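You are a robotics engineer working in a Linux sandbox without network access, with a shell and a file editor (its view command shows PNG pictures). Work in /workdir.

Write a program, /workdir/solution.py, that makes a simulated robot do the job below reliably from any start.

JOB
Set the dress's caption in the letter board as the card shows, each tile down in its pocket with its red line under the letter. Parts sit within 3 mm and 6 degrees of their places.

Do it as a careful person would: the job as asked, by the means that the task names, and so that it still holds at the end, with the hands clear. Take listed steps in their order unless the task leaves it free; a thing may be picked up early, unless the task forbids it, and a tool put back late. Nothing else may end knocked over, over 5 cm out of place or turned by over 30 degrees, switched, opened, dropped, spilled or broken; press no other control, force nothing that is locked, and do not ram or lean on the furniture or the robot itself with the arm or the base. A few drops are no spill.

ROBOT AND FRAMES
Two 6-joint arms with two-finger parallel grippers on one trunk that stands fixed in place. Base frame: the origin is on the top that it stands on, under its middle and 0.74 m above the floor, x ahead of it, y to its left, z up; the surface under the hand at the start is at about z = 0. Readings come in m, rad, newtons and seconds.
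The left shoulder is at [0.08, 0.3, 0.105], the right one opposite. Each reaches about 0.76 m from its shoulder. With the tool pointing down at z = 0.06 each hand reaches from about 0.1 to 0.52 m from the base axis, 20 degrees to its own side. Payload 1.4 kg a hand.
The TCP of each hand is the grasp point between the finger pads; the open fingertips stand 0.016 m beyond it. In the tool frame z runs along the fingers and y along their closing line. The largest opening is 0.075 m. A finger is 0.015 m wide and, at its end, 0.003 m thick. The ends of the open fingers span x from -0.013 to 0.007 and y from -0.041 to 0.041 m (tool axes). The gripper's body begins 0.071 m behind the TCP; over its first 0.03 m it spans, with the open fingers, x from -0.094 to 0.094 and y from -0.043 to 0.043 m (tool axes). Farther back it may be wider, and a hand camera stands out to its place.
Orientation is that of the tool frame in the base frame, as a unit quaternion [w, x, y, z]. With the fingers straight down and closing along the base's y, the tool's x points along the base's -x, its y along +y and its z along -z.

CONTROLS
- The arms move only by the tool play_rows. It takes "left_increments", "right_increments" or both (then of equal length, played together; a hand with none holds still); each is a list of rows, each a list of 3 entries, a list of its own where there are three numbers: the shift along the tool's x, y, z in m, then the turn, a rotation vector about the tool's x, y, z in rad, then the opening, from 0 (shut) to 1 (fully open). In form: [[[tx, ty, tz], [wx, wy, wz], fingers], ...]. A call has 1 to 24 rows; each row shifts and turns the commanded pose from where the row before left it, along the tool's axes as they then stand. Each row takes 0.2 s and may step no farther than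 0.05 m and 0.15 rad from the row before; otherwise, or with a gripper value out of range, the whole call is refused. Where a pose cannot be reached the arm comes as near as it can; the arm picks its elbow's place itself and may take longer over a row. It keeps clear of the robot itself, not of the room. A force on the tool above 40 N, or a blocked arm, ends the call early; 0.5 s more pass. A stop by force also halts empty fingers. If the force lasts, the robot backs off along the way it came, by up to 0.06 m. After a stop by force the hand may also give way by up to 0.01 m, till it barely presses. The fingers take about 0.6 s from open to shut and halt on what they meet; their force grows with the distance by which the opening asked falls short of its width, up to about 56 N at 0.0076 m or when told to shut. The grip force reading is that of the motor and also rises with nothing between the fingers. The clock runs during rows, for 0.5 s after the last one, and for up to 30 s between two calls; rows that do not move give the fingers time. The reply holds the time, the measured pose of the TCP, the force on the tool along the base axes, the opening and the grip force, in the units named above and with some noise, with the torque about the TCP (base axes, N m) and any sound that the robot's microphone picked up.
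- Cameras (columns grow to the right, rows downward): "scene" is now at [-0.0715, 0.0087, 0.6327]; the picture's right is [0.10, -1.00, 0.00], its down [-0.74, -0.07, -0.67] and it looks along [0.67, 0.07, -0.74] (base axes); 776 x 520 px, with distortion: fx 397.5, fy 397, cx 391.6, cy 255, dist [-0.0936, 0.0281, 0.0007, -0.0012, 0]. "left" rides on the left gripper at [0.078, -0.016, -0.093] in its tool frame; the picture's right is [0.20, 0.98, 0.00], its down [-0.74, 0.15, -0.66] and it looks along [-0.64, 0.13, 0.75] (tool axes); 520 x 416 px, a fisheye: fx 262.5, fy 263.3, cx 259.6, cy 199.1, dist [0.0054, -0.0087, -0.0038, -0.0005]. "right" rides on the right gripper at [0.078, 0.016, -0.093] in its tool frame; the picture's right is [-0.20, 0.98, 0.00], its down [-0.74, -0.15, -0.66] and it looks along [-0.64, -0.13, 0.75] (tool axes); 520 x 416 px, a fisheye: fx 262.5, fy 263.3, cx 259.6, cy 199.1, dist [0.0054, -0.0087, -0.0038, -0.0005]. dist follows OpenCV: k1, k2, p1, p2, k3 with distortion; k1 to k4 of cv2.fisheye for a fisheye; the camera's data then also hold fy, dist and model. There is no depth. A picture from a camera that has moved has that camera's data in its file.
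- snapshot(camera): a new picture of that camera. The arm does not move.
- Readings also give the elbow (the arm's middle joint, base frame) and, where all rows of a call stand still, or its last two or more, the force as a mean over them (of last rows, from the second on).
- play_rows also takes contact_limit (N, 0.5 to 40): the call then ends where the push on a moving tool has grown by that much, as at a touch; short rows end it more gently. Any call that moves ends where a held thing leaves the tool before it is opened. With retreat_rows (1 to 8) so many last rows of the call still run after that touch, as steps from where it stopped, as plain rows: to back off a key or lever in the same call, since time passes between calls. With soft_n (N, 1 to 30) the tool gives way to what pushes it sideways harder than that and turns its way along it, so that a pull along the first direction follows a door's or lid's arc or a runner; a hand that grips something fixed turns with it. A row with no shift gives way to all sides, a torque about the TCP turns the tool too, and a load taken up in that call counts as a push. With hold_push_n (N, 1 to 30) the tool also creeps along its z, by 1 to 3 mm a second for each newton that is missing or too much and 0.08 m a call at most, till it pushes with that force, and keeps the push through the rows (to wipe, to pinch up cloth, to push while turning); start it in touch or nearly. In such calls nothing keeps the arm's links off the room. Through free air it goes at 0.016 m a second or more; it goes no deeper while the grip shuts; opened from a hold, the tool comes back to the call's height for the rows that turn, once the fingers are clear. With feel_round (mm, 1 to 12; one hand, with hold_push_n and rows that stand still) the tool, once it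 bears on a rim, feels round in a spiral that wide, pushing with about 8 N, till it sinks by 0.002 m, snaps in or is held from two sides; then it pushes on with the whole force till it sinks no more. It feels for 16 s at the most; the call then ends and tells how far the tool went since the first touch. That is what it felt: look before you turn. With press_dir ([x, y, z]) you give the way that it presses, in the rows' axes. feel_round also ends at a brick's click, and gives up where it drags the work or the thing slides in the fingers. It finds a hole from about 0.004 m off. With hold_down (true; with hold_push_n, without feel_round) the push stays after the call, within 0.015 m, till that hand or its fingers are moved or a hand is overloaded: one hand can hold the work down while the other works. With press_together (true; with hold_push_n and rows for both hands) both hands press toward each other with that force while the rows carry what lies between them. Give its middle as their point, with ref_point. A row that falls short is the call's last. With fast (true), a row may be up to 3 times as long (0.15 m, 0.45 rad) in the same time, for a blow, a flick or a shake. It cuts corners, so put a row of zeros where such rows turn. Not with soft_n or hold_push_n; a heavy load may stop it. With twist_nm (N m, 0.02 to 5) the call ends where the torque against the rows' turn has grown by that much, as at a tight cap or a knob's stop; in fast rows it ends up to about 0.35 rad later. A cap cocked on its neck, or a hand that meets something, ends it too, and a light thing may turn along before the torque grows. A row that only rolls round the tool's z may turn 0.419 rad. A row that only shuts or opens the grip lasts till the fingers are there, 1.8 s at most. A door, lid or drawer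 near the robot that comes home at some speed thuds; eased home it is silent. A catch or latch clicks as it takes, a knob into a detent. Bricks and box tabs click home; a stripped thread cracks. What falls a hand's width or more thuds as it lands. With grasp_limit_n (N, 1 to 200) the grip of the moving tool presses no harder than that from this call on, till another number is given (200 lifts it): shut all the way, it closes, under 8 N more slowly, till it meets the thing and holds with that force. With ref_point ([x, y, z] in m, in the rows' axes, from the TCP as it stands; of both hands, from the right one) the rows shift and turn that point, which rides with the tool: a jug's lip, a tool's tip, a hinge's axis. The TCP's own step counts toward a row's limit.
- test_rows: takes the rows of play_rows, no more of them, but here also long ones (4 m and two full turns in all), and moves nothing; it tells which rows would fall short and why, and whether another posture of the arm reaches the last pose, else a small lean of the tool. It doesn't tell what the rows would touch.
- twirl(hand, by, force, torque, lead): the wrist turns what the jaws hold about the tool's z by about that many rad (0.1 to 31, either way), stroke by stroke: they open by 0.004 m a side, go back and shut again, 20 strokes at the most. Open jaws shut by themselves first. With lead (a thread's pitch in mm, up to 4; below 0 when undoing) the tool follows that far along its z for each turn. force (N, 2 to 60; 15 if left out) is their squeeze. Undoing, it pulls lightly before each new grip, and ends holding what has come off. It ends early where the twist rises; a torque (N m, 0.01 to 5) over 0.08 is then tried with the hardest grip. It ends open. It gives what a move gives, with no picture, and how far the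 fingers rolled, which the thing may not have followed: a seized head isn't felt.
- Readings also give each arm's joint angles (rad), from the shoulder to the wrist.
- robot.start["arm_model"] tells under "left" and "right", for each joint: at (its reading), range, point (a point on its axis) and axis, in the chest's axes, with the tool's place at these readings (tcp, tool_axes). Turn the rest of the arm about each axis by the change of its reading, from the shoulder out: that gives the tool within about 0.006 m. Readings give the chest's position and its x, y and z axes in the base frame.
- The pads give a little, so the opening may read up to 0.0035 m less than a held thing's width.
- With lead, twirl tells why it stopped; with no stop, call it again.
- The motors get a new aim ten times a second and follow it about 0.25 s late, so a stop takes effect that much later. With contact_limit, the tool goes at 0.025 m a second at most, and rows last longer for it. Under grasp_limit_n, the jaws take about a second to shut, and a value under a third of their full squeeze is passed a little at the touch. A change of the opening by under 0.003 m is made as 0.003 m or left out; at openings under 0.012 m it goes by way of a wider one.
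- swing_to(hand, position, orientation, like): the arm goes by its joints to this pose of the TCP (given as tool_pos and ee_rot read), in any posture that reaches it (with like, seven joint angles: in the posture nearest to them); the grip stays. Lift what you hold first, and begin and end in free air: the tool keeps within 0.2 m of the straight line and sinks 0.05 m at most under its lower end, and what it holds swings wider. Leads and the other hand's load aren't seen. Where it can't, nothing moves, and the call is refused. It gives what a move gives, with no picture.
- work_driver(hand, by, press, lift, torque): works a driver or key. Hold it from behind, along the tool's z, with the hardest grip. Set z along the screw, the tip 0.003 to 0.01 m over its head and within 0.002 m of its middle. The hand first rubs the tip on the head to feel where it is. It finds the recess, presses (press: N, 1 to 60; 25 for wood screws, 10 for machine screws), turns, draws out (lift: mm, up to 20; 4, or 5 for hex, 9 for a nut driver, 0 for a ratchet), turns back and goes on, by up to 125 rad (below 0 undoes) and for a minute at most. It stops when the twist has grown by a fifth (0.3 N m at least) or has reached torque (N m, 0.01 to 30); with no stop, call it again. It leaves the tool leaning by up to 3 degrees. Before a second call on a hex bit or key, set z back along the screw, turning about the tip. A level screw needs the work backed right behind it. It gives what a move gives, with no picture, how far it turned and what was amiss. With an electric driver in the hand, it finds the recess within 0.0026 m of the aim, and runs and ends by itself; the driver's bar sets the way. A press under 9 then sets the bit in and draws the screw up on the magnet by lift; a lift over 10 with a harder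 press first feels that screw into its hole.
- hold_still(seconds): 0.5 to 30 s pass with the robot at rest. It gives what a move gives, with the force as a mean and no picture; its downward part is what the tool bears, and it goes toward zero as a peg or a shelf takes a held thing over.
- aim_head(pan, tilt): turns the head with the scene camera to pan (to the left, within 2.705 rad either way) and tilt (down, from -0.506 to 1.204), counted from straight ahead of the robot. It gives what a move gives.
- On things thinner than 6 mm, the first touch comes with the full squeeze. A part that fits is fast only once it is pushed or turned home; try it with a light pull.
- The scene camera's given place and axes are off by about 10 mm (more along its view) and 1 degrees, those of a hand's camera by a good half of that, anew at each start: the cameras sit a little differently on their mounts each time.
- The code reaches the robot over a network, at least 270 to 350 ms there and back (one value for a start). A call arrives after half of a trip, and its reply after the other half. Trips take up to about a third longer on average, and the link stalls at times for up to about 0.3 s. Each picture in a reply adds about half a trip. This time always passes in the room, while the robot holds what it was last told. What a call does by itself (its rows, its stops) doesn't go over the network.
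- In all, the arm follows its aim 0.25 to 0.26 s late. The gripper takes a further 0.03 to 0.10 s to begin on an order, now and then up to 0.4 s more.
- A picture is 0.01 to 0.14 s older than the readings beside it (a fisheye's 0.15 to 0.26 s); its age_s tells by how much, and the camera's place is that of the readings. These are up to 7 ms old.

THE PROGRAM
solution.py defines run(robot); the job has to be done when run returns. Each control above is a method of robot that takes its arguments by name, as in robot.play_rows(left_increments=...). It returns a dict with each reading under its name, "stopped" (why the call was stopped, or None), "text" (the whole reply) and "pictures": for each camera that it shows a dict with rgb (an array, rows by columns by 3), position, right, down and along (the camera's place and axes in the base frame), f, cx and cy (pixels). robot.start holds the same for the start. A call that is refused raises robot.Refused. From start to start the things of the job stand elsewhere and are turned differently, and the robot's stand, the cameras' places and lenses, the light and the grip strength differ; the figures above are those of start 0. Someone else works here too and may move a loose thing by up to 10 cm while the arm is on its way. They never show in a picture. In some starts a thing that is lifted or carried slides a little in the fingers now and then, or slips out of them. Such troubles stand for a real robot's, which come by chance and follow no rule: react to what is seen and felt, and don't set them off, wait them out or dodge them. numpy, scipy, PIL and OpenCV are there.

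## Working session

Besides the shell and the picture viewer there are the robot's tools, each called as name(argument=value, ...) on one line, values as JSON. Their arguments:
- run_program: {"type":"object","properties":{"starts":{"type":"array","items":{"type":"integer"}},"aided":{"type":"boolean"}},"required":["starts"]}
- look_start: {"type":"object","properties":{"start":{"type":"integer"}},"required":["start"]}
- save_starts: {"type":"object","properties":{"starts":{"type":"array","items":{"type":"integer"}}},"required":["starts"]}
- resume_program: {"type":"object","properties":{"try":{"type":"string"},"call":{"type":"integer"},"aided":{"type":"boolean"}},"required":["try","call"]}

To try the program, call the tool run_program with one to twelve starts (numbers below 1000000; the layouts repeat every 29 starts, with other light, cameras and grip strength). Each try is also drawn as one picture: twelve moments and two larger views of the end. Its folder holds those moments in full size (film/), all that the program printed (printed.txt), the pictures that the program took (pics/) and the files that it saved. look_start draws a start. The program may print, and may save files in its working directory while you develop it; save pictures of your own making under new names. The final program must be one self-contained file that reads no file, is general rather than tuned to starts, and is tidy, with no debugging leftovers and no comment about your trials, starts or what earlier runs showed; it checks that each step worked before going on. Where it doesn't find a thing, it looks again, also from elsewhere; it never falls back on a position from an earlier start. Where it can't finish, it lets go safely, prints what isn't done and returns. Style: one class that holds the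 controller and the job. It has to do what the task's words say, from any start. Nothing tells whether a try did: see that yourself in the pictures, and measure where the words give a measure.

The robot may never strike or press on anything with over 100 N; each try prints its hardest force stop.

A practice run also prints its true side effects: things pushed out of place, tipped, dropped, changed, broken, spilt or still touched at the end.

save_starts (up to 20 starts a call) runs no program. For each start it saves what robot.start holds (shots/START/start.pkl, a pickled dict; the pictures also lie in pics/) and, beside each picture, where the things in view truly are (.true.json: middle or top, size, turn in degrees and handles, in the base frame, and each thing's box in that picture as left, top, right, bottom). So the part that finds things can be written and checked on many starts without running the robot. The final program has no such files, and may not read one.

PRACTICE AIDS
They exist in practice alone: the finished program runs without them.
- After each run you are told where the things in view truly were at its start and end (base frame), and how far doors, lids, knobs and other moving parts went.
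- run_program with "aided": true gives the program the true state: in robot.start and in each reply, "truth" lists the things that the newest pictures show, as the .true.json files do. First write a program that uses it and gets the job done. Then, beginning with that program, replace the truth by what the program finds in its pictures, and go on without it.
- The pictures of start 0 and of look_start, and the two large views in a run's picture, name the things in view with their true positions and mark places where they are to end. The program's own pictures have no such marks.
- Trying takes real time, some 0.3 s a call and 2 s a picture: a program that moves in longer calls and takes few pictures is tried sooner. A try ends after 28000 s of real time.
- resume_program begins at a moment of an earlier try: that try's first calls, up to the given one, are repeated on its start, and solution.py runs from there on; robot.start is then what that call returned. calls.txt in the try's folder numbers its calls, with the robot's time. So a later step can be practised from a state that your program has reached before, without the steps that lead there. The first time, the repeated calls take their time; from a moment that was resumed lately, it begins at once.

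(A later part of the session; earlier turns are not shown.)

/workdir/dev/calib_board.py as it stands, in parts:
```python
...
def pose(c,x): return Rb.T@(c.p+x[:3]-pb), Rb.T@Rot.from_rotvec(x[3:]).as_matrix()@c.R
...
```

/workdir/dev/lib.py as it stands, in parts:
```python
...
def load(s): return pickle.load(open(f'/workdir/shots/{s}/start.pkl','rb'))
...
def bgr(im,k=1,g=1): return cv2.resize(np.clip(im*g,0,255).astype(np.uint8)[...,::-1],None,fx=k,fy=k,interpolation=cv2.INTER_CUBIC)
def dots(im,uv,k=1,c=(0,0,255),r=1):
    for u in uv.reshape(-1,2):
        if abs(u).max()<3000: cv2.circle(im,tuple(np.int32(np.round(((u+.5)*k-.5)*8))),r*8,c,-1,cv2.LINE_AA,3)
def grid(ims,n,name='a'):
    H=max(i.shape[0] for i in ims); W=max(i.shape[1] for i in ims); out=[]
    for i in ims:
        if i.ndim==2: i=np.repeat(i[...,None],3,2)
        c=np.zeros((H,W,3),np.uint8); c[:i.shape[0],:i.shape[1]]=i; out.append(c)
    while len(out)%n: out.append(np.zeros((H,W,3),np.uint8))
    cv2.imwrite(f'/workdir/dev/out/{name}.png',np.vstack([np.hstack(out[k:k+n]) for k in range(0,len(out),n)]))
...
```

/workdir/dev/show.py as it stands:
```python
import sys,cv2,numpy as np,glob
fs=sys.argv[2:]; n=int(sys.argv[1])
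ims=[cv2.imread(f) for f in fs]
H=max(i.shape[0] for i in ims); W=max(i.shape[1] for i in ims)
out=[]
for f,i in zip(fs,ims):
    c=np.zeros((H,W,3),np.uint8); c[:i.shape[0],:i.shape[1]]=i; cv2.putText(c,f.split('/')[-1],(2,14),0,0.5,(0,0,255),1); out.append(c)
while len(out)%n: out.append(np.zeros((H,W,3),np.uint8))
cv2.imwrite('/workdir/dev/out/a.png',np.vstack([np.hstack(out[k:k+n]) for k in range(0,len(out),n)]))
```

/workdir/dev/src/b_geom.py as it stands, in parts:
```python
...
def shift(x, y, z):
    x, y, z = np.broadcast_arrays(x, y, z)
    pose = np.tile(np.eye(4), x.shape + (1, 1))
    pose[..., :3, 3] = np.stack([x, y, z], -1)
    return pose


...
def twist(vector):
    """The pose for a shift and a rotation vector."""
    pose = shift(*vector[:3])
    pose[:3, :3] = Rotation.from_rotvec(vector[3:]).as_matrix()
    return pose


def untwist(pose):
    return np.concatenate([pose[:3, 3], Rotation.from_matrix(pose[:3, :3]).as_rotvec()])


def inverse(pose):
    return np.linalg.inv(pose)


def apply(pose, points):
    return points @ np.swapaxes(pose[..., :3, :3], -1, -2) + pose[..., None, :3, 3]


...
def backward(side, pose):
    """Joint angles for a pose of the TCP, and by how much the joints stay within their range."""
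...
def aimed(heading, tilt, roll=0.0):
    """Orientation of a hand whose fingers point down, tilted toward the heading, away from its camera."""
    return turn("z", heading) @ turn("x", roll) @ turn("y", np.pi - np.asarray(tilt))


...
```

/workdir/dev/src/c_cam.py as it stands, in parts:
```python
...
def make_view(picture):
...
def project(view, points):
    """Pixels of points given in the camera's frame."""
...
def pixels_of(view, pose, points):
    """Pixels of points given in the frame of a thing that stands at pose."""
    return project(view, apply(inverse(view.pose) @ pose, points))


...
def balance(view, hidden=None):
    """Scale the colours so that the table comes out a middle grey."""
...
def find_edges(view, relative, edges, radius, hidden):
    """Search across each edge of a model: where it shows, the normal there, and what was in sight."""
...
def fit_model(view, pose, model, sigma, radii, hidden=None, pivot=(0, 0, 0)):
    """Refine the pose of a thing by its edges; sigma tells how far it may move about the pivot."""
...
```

View /workdir/dev/out/a.png

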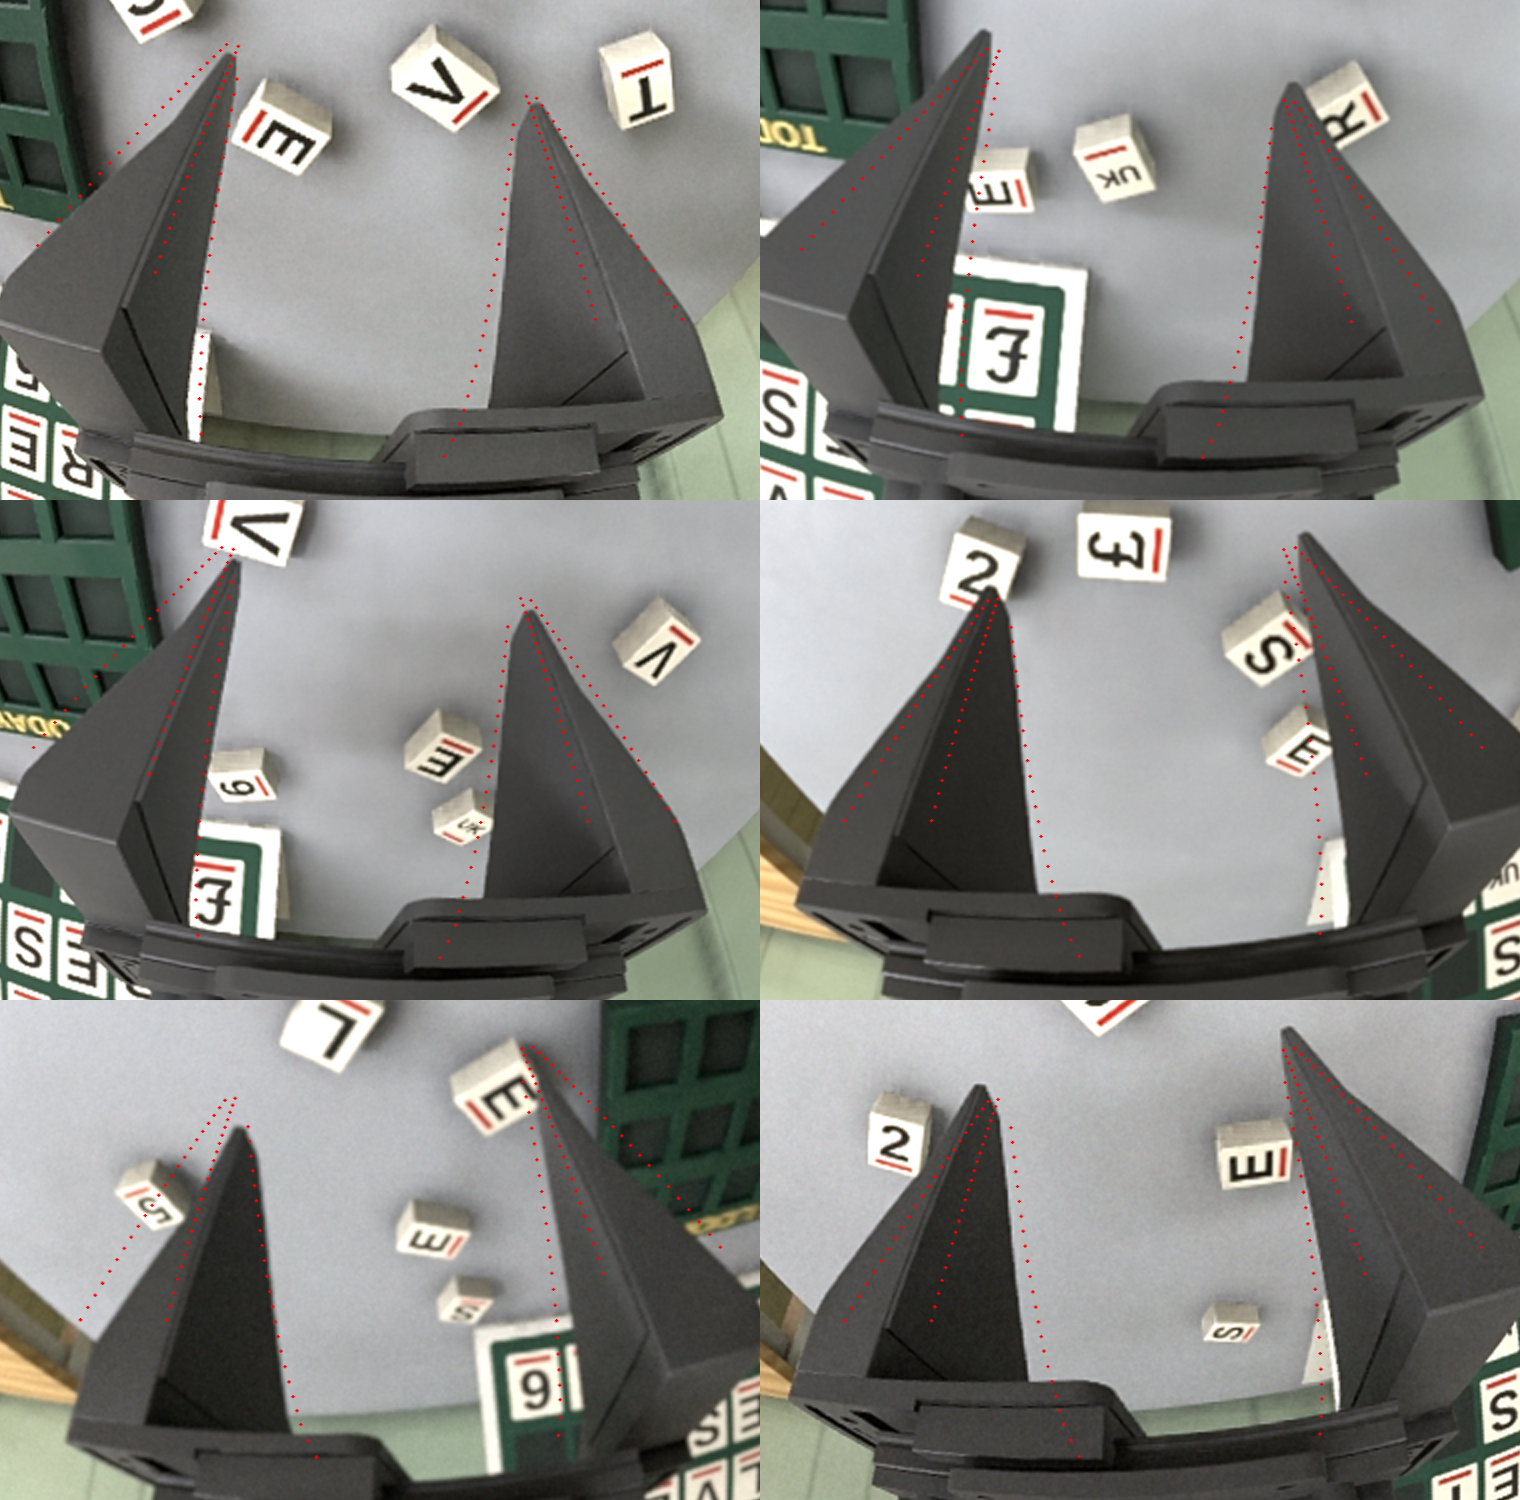

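```bash
cd /workdir/dev; cat > f2.py <<'E'
from lib import *
from scipy.optimize import least_squares
def tool(d,h):
    T=shift(*d[h+'_tool_pos']); T[:3,:3]=Rotation.from_quat(d[h+'_ee_rot'],scalar_first=True).as_matrix(); return T
# g: outer x, t0, z1,t1, z2,t2 ; back: x0, z1,x1, z2,x2; inner y offset; tip z
g=np.array([.006,.003,-.010,.009,-.045,.021,-.004,-.012,-.029,-.045,-.068,0,.016,0.])
def model(g,w=.075):
    xo,t0,z1,t1,z2,t2,x0,zb1,xb1,zb2,xb2,dy,zt,xs=g; z2=-.045; zb2=-.045
    rows=[]
    for sg in (1,-1):
        y=w/2+dy
        chain=np.array([[xo+xs,y+t2,z2],[xo+xs*.4,y+t1,z1],[xo,y+t0,zt],[xo,y,zt],[x0,y,zt],[xb1,y,zb1],[xb2,y,zb2]])*[1,sg,1]
        mid=np.array([-.005,sg*(y+.004),-.03])
        for a,b,n in zip(chain,chain[1:],(10,10,1,3,10,8)):
            for s in (np.arange(n)+1)/(n+1):
                p=a+s*(b-a); d=(b-a)/np.linalg.norm(b-a); i=mid-p
                rows.append([*p,*d,*(i/np.linalg.norm(i)),DARKER])
    return np.array(rows)
V=[]
for s in range(40):
    d=load(s)
    for h in SIDES:
        v=make_view(d['pictures'][h]); balance(v); T=tool(d,h)
        M=inverse(T)@v.pose; M[:3,3]=[.078,-.016*SIDES[h],-.093]; v.pose=M; V.append([v,np.eye(4),s,h])
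print(np.round(V[0][0].pose,4),np.round(V[1][0].pose,4))
rng=np.random.default_rng(0); sig=np.array([.004]*3+[.008]*3)
for it in range(4):
    E=model(g); obs=[]
    for r in V:
        v=r[0]; piv=v.pose[:3,3]
        fits=[fit_model(v,shift(*rng.normal(0,.003*(k>0),3))@shift(*(apply(r[1],piv[None])[0]-piv)),lambda e:E,sig,[12,8,5,3,2] ,pivot=piv) for k in range(8 if it==0 else 2)]
        f=max(fits,key=lambda f:f.count); r[1]=f.pose
        px,n,fo,vis=find_edges(v,inverse(v.pose)@f.pose,E,3,None); obs.append((px,n,fo,f.share))
    X=np.array([untwist(inverse(r[0].pose)@inverse(r[1])@r[0].pose) for r in V])
    good=[k for k,o in enumerate(obs) if o[3]>=np.percentile([o[3] for o in obs],30)]
    def res(z):
        E=model(z[:14]); out=[]
        for j,k in enumerate(good):
            v=V[k][0]; x=z[14+6*j:20+6*j]; px,n,fo,_=obs[k]
            out+=[(((project(v,apply(inverse(v.pose@twist(x)),E[:,:3]))-px)*n).sum(1))*fo/.4,x/sig]
        return np.concatenate(out+[(z[:14]-g)/.01,[(z[12]-.016)/.0002]])
    from scipy.sparse import lil_matrix
    m=len(E)+6; S=lil_matrix((m*len(good)+15,14+6*len(good))); S[:,:14]=1
    for j in range(len(good)): S[m*j:m*j+m,14+6*j:20+6*j]=1
    o=least_squares(res,np.r_[g,X[good].ravel()],jac_sparsity=S,x_scale=.001,loss='soft_l1',max_nfev=25); g=o.x[:14]; X=o.x[14:].reshape(-1,6)
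    print(np.round(g*1e3,1),np.percentile([o[3] for o in obs],[0,5,25,50,75]).round(2)); print(' mean',X.mean(0)*1e3,'sd',X.std(0)*1e3)
print(np.round(np.median(o.fun[:m*len(good)].reshape(-1,m)[:,:-6]*.4,0),1))
ims=[]
for k in np.argsort([o[3] for o in obs])[[0,1,2,10,40,60]]:
    v=V[k][0]; im=bgr(v.image,2,1.3); dots(im,pixels_of(v,V[k][1],E[:,:3]),2); ims.append(im[260:700,140:900]); print(V[k][2:],obs[k][3])
grid(ims,2)
E
time python f2.py
```

```text
[[ 0.202  -0.7374 -0.6445  0.078 ]
 [ 0.9794  0.1532  0.1317 -0.016 ]
 [ 0.0016 -0.6578  0.7532 -0.093 ]
 [ 0.      0.      0.      1.    ]] [[-0.2031 -0.7374 -0.6442  0.078 ]
 [ 0.9792 -0.1518 -0.1349  0.016 ]
 [ 0.0018 -0.6582  0.7529 -0.093 ]
 [ 0.      0.      0.      1.    ]]
[  6.5   2.6 -11.2   6.5 -45.   18.8  -5.8 -28.1 -40.1 -45.  -69.1  -0.   16.    2.6] [0.32 0.38 0.58 0.61 0.63]
 mean [-0.6768 -0.1515  0.3702  1.0287  3.7956  1.1226] sd [2.7012 3.1436 6.349  6.0618 9.9384 5.7348]
[  7.2   2.5 -13.    6.  -45.   16.1  -5.8 -34.6 -41.5 -45.  -69.2  -0.5  16.1   5. ] [0.38 0.67 0.71 0.75 0.79]
 mean [-1.1319 -0.8092  1.9586  2.5151  4.8496  1.3621] sd [ 2.7598  2.9771  6.4815  6.7209 13.6961  8.4877]
[  7.8   2.4 -13.2   5.7 -45.   15.2  -5.3 -38.4 -42.7 -45.  -72.3  -0.8  16.1   5.8] [0.38 0.68 0.73 0.77 0.81]
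 mean [-1.1198 -1.0684  2.8169  2.8733  4.3943  1.773 ] sd [ 3.0305  2.8505  6.6419  6.7223 11.8735 10.3001]
[  7.8   2.4 -13.4   5.7 -45.   14.9  -5.6 -41.2 -44.5 -45.  -75.4  -0.6  16.1   6. ] [0.45 0.67 0.73 0.77 0.81]
 mean [-1.1922 -1.0823  2.5963  2.5675  4.8165  0.9727] sd [ 3.1344  2.8445  6.5508  6.8077 11.1662 10.4943]
[-0.1 -0.   0.  -0.  -0.   0.   0.  -0.   0.   0.   0.1  0.   0.1  0.1  0.1  0.1  0.1  0.1  0.   0.  -0.4  0.   0.1  0.1 -0.3  0.1  0.4  0.3  0.3  0.1  0.1 -0.  -0.1
 -0.1 -0.2 -0.9  0.   0.   0.   0.   0.   0.  -0.  -0.  -0.  -0.   0.   0.   0.   0.1  0.1  0.1 -0.  -0.  -0.  -0.  -0.  -0.  -0.   0.  -0.  -0.1 -0.5  0.1  0.1  0.
 -0.4 -0.1  0.2  0.2  0.1  0.  -0.  -0.2 -0.1 -0.2  0.  -0.3  0.   0.   0.   0.   0.   0. ]
[10, 'right'] 0.4523809523809524
[21, 'left'] 0.6190476190476191
[5, 'right'] 0.6309523809523809
[8, 'left'] 0.6904761904761905
[9, 'right'] 0.7738095238095238
[11, 'right'] 0.8095238095238095
real	0m34.615s
user	0m32.906s
sys	0m0.448s
```

View /workdir/dev/out/a.png

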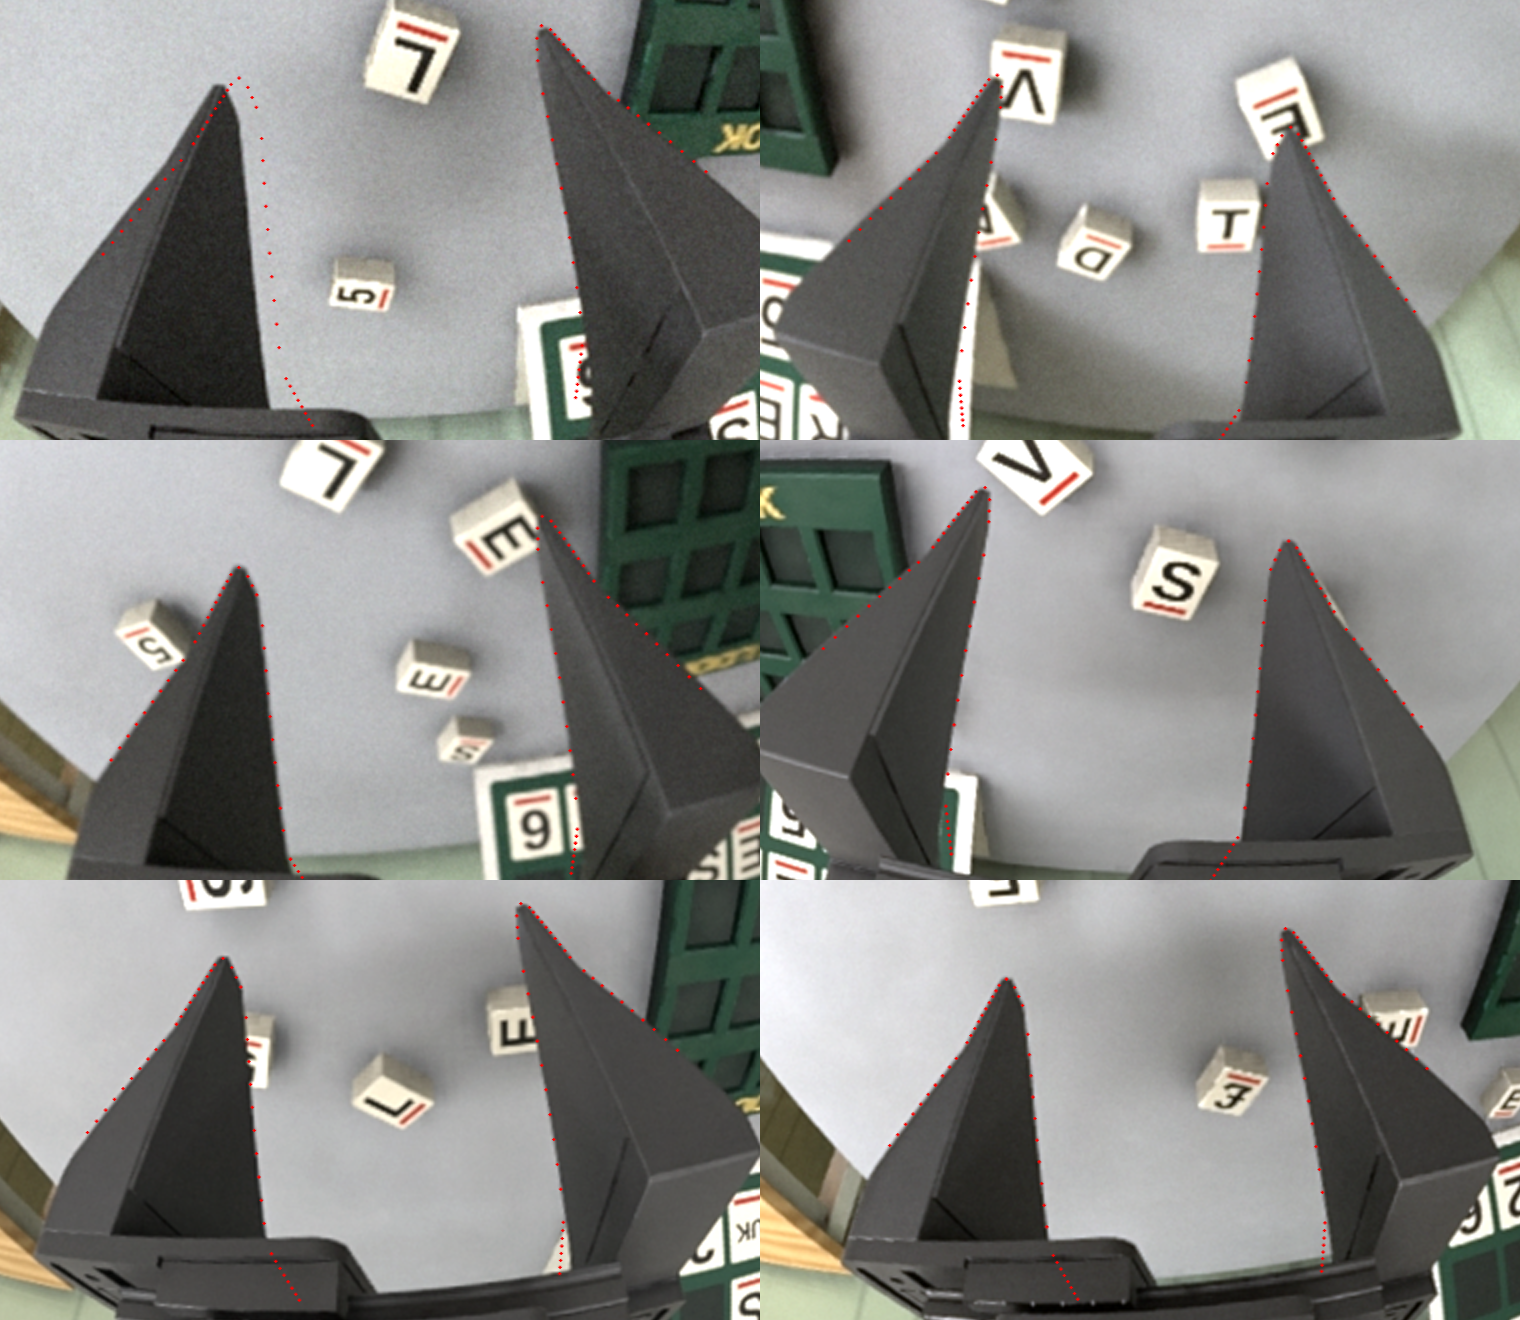

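```bash
cd /workdir/dev; python - <<'E'
s=open('f2.py').read()
s=s.replace("g=np.array([.006,.003,-.010,.009,-.045,.021,-.004,-.012,-.029,-.045,-.068,0,.016,0.])","g=np.array([.007,.0024,-.013,.006,-.045,.016,-.0056,-.034,-.040,-.045,-.068,0,.016,0.004])")
s=s.replace("z2=-.045; zb2=-.045","z2=-.045; zb2=-.045; zb1=-.034; dy=0").replace("(10,10,1,3,10,8)","(10,8,1,3,14,0)")
s=s.replace("shift(*rng.normal(0,.003*(k>0),3))","shift(*(v.pose[:3,:3]@rng.normal(0,np.array([.003,.003,.007])*(k>0),3)))").replace("sig=np.array([.004]*3+[.008]*3)","sig=np.array([.003,.003,.0065]+[.008]*3)").replace("8 if it==0 else 2","10 if it==0 else 3").replace("[.004]*3","[.005]*3")
s=s.replace("lambda e:E,sig,","lambda e:E,[.005]*3+[.008]*3,")
open('f2.py','w').write(s)
E
python f2.py 2>&1 | tail -18
```

```text
 [ 0.      0.      0.      1.    ]]
[  6.    2.6 -12.1   5.9 -45.   15.5  -6.9 -34.  -42.9 -45.  -68.    0.   17.6   6. ] [0.6  0.78 0.85 0.9  0.94]
 mean [-0.973  -0.0975  2.5401  2.2559  6.7497  0.576 ] sd [ 2.9313  2.7387  6.8286  6.7335 15.9491  6.8204]
[  4.8   2.6 -11.2   5.7 -45.   15.3  -8.4 -34.  -44.8 -45.  -68.    0.   18.7   6.6] [0.75 0.82 0.88 0.93 0.97]
 mean [-1.2652 -0.253   4.0751  2.5804  5.1619  0.2192] sd [ 2.9928  2.7555  6.6623  6.7734 16.6544  7.9784]
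[  4.5   2.6 -10.7   5.6 -45.   15.4  -8.8 -34.  -45.4 -45.  -68.    0.   19.3   6.8] [0.74 0.81 0.89 0.93 0.96]
 mean [-1.364  -0.3636  5.0673  2.8288  5.4905  0.1593] sd [ 3.0474  2.7295  6.7828  6.6357 16.9925  8.136 ]
[  4.2   2.6 -10.6   5.7 -45.   15.5  -9.1 -34.  -45.8 -45.  -68.    0.   19.5   6.8] [0.75 0.82 0.88 0.93 0.96]
 mean [-1.3663 -0.359   5.034   2.701   4.5641  0.0359] sd [ 3.0753  2.7658  6.8145  6.4583 16.8256  8.0757]
[-0.1 -0.  -0.  -0.  -0.  -0.   0.   0.   0.  -0.   0.1  0.1  0.1  0.1  0.1  0.1  0.1  0.1 -0.1  0.1  0.2  0.1 -0.5 -0.2  0.1  0.3  0.4  0.2  0.2  0.2  0.   0.  -0.1
 -0.1 -0.1 -0.3 -0.  -0.  -0.  -0.   0.   0.   0.   0.   0.   0.1  0.  -0.  -0.  -0.  -0.1 -0.  -0.1 -0.2 -0.5  0.1  0.1  0.  -0.5 -0.3  0.   0.3  0.3  0.2  0.1  0.1
 -0.  -0.1 -0.2 -0.2 -0.3 -0.3]
[21, 'left'] 0.75
[1, 'left'] 0.7916666666666666
[5, 'right'] 0.7916666666666666
[36, 'left'] 0.8333333333333334
[38, 'right'] 0.9305555555555556
[6, 'right'] 0.9583333333333334
```

```bash
cd /workdir/dev; cat > e1.py <<'E'
import pickle
def quat(T): return [float(v) for v in Rotation.from_matrix(T[:3,:3]).as_quat(scalar_first=True)]
def run(robot):
    log=[('start',None,robot.start,None)]; rng=np.random.default_rng(1)
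    b=[t for t in robot.start['truth'] if t['name']=='letter board'][0]['centre']
    def swing(h,T):
        r=robot.swing_to(hand=h,position=T[:3,3].tolist(),orientation=quat(T)); return r
    park={h:shift(.22,.40*s,.13)@aimed(.55*s,0) for h,s in SIDES.items()}
    try:
        for h in SIDES: swing(h,park[h])
        for pan,tilt in ((0,.72),):
            r=robot.aim_head(pan=pan,tilt=tilt); log.append(('scene',None,r,robot.snapshot(camera='scene')))
        for h,s in SIDES.items():
            P=[]
            while len(P)<20:
                near=len(P)<13
                p=np.array([b[0]+rng.uniform(-.2,.04),b[1]+rng.uniform(-.12,.15),rng.uniform(.075,.13)]) if near else np.array([rng.uniform(.2,.6),s*rng.uniform(.2,.42),rng.uniform(.075,.12)])
                T=shift(*p)@aimed(rng.uniform(-2.6,1.5)*s,rng.uniform(-.3,.75))
                cam=apply(T,np.array([[.087,0,-.1],[-.095,0,-.06]]))
                if backward(s,T)[1]>.12 and cam[:,2].min()>.07 and (cam[:,0].max()<b[0]+.1 or not near): P.append(T)
            P.sort(key=lambda T:backward(s,T)[0][5])
            for T in P:
                try:
                    swing(h,shift(0,0,.03)@T if backward(s,shift(0,0,.03)@T)[1]>.03 else T)
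                    r=swing(h,T); log.append((h+' swing',T,r,None))
                    r=robot.play_rows(**{h+'_increments':[[[0,0,0],[0,0,0],1.]]*2})
                    log.append((h,T,r,robot.snapshot(camera=h)))
                except robot.Refused as e: print('refused',str(e)[:80])
            swing(h,park[h])
    finally: pickle.dump(log,open('log.pkl','wb'))
E
cat src/[a-c]_*.py e1.py > ../solution.py
```

```text
(no output)
```

run_program(starts=[1,5,10,8,14], aided=true)

```text
start 1: the program ran to its end; ended at 188 s after 166 calls; force stops 0; side effects: none; picture: runs/010_start1/film.png
truly, at the start (base frame, m): letter board middle [0.426, 0.054, 0.01], turned -91.0 degrees; letter tile middle [0.316, 0.28, 0.01], turned -175.0 degrees; letter tile middle [0.266, -0.041, 0.01], turned 126.0 degrees; letter tile middle [0.335, -0.145, 0.01], turned 89.0 degrees; letter tile middle [0.214, 0.181, 0.01], turned -108.0 degrees; letter tile middle [0.519, -0.172, 0.01], turned 103.0 degrees; letter tile middle [0.361, 0.384, 0.01], turned -24.0 degrees; letter tile middle [0.212, 0.059, 0.01], turned 16.0 degrees; letter tile middle [0.458, 0.411, 0.01], turned -131.0 degrees; letter tile middle [0.534, 0.244, 0.01], turned -169.0 degrees; letter tile middle [0.566, 0.032, 0.01], turned -32.0 degrees; letter tile middle [0.179, -0.37, 0.01], turned 167.0 degrees; letter tile middle [0.519, -0.237, 0.01], turned -69.0 degrees; letter tile middle [0.572, -0.077, 0.01], turned -92.0 degrees; letter tile middle [0.508, 0.305, 0.01], turned -61.0 degrees; letter tile middle [0.322, -0.29, 0.01], turned -115.0 degrees
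truly, at the end (base frame, m): letter board middle [0.426, 0.054, 0.01], turned -91.0 degrees; letter tile middle [0.316, 0.28, 0.01], turned -175.0 degrees; letter tile middle [0.266, -0.041, 0.01], turned 126.0 degrees; letter tile middle [0.335, -0.145, 0.01], turned 89.0 degrees; letter tile middle [0.214, 0.181, 0.01], turned -108.0 degrees; letter tile middle [0.519, -0.172, 0.01], turned 103.0 degrees; letter tile middle [0.361, 0.384, 0.01], turned -24.0 degrees; letter tile middle [0.212, 0.059, 0.01], turned 16.0 degrees; letter tile middle [0.458, 0.411, 0.01], turned -131.0 degrees; letter tile middle [0.534, 0.244, 0.01], turned -169.0 degrees; letter tile middle [0.606, 0.456, 0.01], turned -176.0 degrees; letter tile middle [0.566, 0.032, 0.01], turned -32.0 degrees; letter tile middle [0.179, -0.37, 0.01], turned 167.0 degrees; letter tile middle [0.519, -0.237, 0.01], turned -69.0 degrees; letter tile middle [0.572, -0.077, 0.01], turned -92.0 degrees; letter tile middle [0.508, 0.305, 0.01], turned -61.0 degrees

start 5: the program ran to its end; ended at 184 s after 166 calls; force stops 0; side effects: none; picture: runs/010_start5/film.png
truly, at the start (base frame, m): letter board middle [0.536, -0.051, 0.01], turned -90.0 degrees; letter tile middle [0.638, 0.298, 0.01], turned 100.0 degrees; letter tile middle [0.578, -0.306, 0.01], turned 149.0 degrees; letter tile middle [0.419, -0.324, 0.01], turned -135.0 degrees; letter tile middle [0.437, 0.268, 0.01], turned -173.0 degrees; letter tile middle [0.476, -0.255, 0.01], turned 26.0 degrees; letter tile middle [0.388, 0.327, 0.01], turned 58.0 degrees; letter tile middle [0.407, 0.158, 0.01], turned 163.0 degrees; letter tile middle [0.582, 0.22, 0.01], turned 40.0 degrees; letter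 tile middle [0.327, -0.033, 0.01], turned -135.0 degrees; letter tile middle [0.257, 0.112, 0.01], turned -62.0 degrees; letter tile middle [0.675, -0.296, 0.01], turned -119.0 degrees; letter tile middle [0.378, -0.207, 0.01], turned 149.0 degrees; letter tile middle [0.508, -0.466, 0.01], turned -81.0 degrees; letter tile middle [0.23, -0.345, 0.01], turned 128.0 degrees; letter tile middle [0.33, 0.216, 0.01], turned 38.0 degrees
truly, at the end (base frame, m): letter board middle [0.536, -0.051, 0.01], turned -90.0 degrees; letter tile middle [0.638, 0.298, 0.01], turned 100.0 degrees; letter tile middle [0.578, -0.306, 0.01], turned 149.0 degrees; letter tile middle [0.419, -0.324, 0.01], turned -135.0 degrees; letter tile middle [0.437, 0.268, 0.01], turned -173.0 degrees; letter tile middle [0.476, -0.255, 0.01], turned 26.0 degrees; letter tile middle [0.388, 0.327, 0.01], turned 58.0 degrees; letter tile middle [0.407, 0.158, 0.01], turned 163.0 degrees; letter tile middle [0.582, 0.22, 0.01], turned 40.0 degrees; letter tile middle [0.327, -0.033, 0.01], turned -135.0 degrees; letter tile middle [0.257, 0.112, 0.01], turned -62.0 degrees; letter tile middle [0.675, -0.296, 0.01], turned -119.0 degrees; letter tile middle [0.378, -0.207, 0.01], turned 149.0 degrees; letter tile middle [0.508, -0.466, 0.01], turned -81.0 degrees; letter tile middle [0.23, -0.345, 0.01], turned 128.0 degrees; letter tile middle [0.33, 0.216, 0.01], turned 38.0 degrees

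start 10: the program ran to its end; ended at 179 s after 166 calls; force stops 0; side effects: none; picture: runs/010_start10/film.png
truly, at the start (base frame, m): letter board middle [0.424, -0.031, 0.01], turned -94.0 degrees; letter tile middle [0.188, 0.273, 0.01], turned -160.0 degrees; letter tile middle [0.262, -0.177, 0.01], turned -18.0 degrees; letter tile middle [0.443, -0.291, 0.01], turned -115.0 degrees; letter tile middle [0.578, 0.023, 0.01], turned 112.0 degrees; letter tile middle [0.184, -0.032, 0.01], turned 52.0 degrees; letter tile middle [0.42, 0.244, 0.01], turned 162.0 degrees; letter tile middle [0.201, 0.131, 0.01], turned 105.0 degrees; letter tile middle [0.263, 0.362, 0.01], turned 66.0 degrees; letter tile middle [0.478, 0.166, 0.01], turned -168.0 degrees; letter tile middle [0.354, 0.18, 0.01], turned 10.0 degrees; letter tile middle [0.226, -0.377, 0.01], turned -27.0 degrees; letter tile middle [0.212, -0.11, 0.01], turned -27.0 degrees; letter tile middle [0.607, -0.335, 0.01], turned 163.0 degrees; letter tile middle [0.144, -0.133, 0.01], turned 171.0 degrees; letter tile middle [0.582, 0.34, 0.01], turned -151.0 degrees
truly, at the end (base frame, m): letter board middle [0.434, -0.099, 0.01], turned -93.0 degrees; letter tile middle [0.188, 0.273, 0.01], turned -160.0 degrees; letter tile middle [0.262, -0.177, 0.01], turned -18.0 degrees; letter tile middle [0.443, -0.291, 0.01], turned -115.0 degrees; letter tile middle [0.578, 0.023, 0.01], turned 112.0 degrees; letter tile middle [0.184, -0.032, 0.01], turned 52.0 degrees; letter tile middle [0.42, 0.244, 0.01], turned 162.0 degrees; letter tile middle [0.201, 0.131, 0.01], turned 105.0 degrees; letter tile middle [0.263, 0.362, 0.01], turned 66.0 degrees; letter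 tile middle [0.478, 0.166, 0.01], turned -168.0 degrees; letter tile middle [0.354, 0.18, 0.01], turned 10.0 degrees; letter tile middle [0.226, -0.377, 0.01], turned -27.0 degrees; letter tile middle [0.212, -0.11, 0.01], turned -27.0 degrees; letter tile middle [0.607, -0.335, 0.01], turned 163.0 degrees; letter tile middle [0.144, -0.133, 0.01], turned 171.0 degrees; letter tile middle [0.582, 0.34, 0.01], turned -151.0 degrees

start 8: the program ran to its end; ended at 193 s after 166 calls; force stops 0; side effects: none; picture: runs/010_start8/film.png
truly, at the start (base frame, m): letter board middle [0.548, 0.051, 0.01], turned 94.0 degrees; letter tile middle [0.279, 0.274, 0.01], turned -179.0 degrees; letter tile middle [0.523, -0.25, 0.01], turned 179.0 degrees; letter tile middle [0.542, -0.183, 0.01], turned 105.0 degrees; letter tile middle [0.424, 0.263, 0.01], turned 141.0 degrees; letter tile middle [0.323, 0.074, 0.01], turned 7.0 degrees; letter tile middle [0.289, 0.135, 0.01], turned -97.0 degrees; letter tile middle [0.37, 0.369, 0.01], turned 164.0 degrees; letter tile middle [0.377, -0.053, 0.01], turned -25.0 degrees; letter tile middle [0.213, 0.281, 0.01], turned -38.0 degrees; letter tile middle [0.477, 0.332, 0.01], turned 82.0 degrees; letter tile middle [0.706, -0.269, 0.01], turned 158.0 degrees; letter tile middle [0.247, -0.227, 0.01], turned 172.0 degrees; letter tile middle [0.41, -0.311, 0.01], turned 119.0 degrees; letter tile middle [0.256, -0.114, 0.01], turned 64.0 degrees; letter tile middle [0.496, 0.416, 0.01], turned 138.0 degrees
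truly, at the end (base frame, m): letter board middle [0.548, 0.051, 0.01], turned 94.0 degrees; letter tile middle [0.279, 0.274, 0.01], turned -179.0 degrees; letter tile middle [0.523, -0.25, 0.01], turned 179.0 degrees; letter tile middle [0.542, -0.183, 0.01], turned 105.0 degrees; letter tile middle [0.424, 0.263, 0.01], turned 141.0 degrees; letter tile middle [0.323, 0.074, 0.01], turned 7.0 degrees; letter tile middle [0.289, 0.135, 0.01], turned -97.0 degrees; letter tile middle [0.37, 0.369, 0.01], turned 164.0 degrees; letter tile middle [0.377, -0.053, 0.01], turned -25.0 degrees; letter tile middle [0.213, 0.281, 0.01], turned -38.0 degrees; letter tile middle [0.477, 0.332, 0.01], turned 82.0 degrees; letter tile middle [0.706, -0.269, 0.01], turned 158.0 degrees; letter tile middle [0.247, -0.227, 0.01], turned 172.0 degrees; letter tile middle [0.41, -0.311, 0.01], turned 119.0 degrees; letter tile middle [0.256, -0.114, 0.01], turned 64.0 degrees; letter tile middle [0.496, 0.416, 0.01], turned 138.0 degrees

start 14: the program ran to its end; ended at 186 s after 166 calls; force stops 0; side effects: none; picture: runs/010_start14/film.png
truly, at the start (base frame, m): letter board middle [0.481, -0.016, 0.01], turned -89.0 degrees; letter tile middle [0.506, 0.349, 0.01], turned 98.0 degrees; letter tile middle [0.229, -0.121, 0.01], turned 33.0 degrees; letter tile middle [0.633, -0.08, 0.01], turned -87.0 degrees; letter tile middle [0.601, 0.318, 0.01], turned 124.0 degrees; letter tile middle [0.422, -0.227, 0.01], turned 62.0 degrees; letter tile middle [0.195, 0.208, 0.01], turned 144.0 degrees; letter tile middle [0.281, 0.282, 0.01], turned -116.0 degrees; letter tile middle [0.314, -0.095, 0.01], turned -163.0 degrees; letter tile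 middle [0.664, 0.194, 0.01], turned 114.0 degrees; letter tile middle [0.418, 0.29, 0.01], turned -70.0 degrees; letter tile middle [0.538, -0.249, 0.01], turned 78.0 degrees; letter tile middle [0.312, -0.317, 0.01], turned -4.0 degrees; letter tile middle [0.617, -0.23, 0.01], turned -24.0 degrees; letter tile middle [0.338, -0.224, 0.01], turned -63.0 degrees; letter tile middle [0.298, 0.368, 0.01], turned -174.0 degrees
truly, at the end (base frame, m): letter board middle [0.503, 0.078, 0.01], turned -89.0 degrees; letter tile middle [0.506, 0.349, 0.01], turned 98.0 degrees; letter tile middle [0.229, -0.121, 0.01], turned 33.0 degrees; letter tile middle [0.633, -0.08, 0.01], turned -87.0 degrees; letter tile middle [0.601, 0.318, 0.01], turned 124.0 degrees; letter tile middle [0.422, -0.227, 0.01], turned 62.0 degrees; letter tile middle [0.195, 0.208, 0.01], turned 144.0 degrees; letter tile middle [0.281, 0.282, 0.01], turned -116.0 degrees; letter tile middle [0.314, -0.095, 0.01], turned -163.0 degrees; letter tile middle [0.664, 0.194, 0.01], turned 114.0 degrees; letter tile middle [0.418, 0.29, 0.01], turned -70.0 degrees; letter tile middle [0.538, -0.249, 0.01], turned 78.0 degrees; letter tile middle [0.312, -0.317, 0.01], turned -4.0 degrees; letter tile middle [0.617, -0.23, 0.01], turned -24.0 degrees; letter tile middle [0.338, -0.224, 0.01], turned -63.0 degrees; letter tile middle [0.298, 0.368, 0.01], turned -174.0 degrees
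```

```bash
cd /workdir/dev; python show.py 2 $(for s in 1 5 10 8 ; do ls ../runs/010_start$s/pics/*scene.png | tail -1; done)
```

```text
(no output)
```

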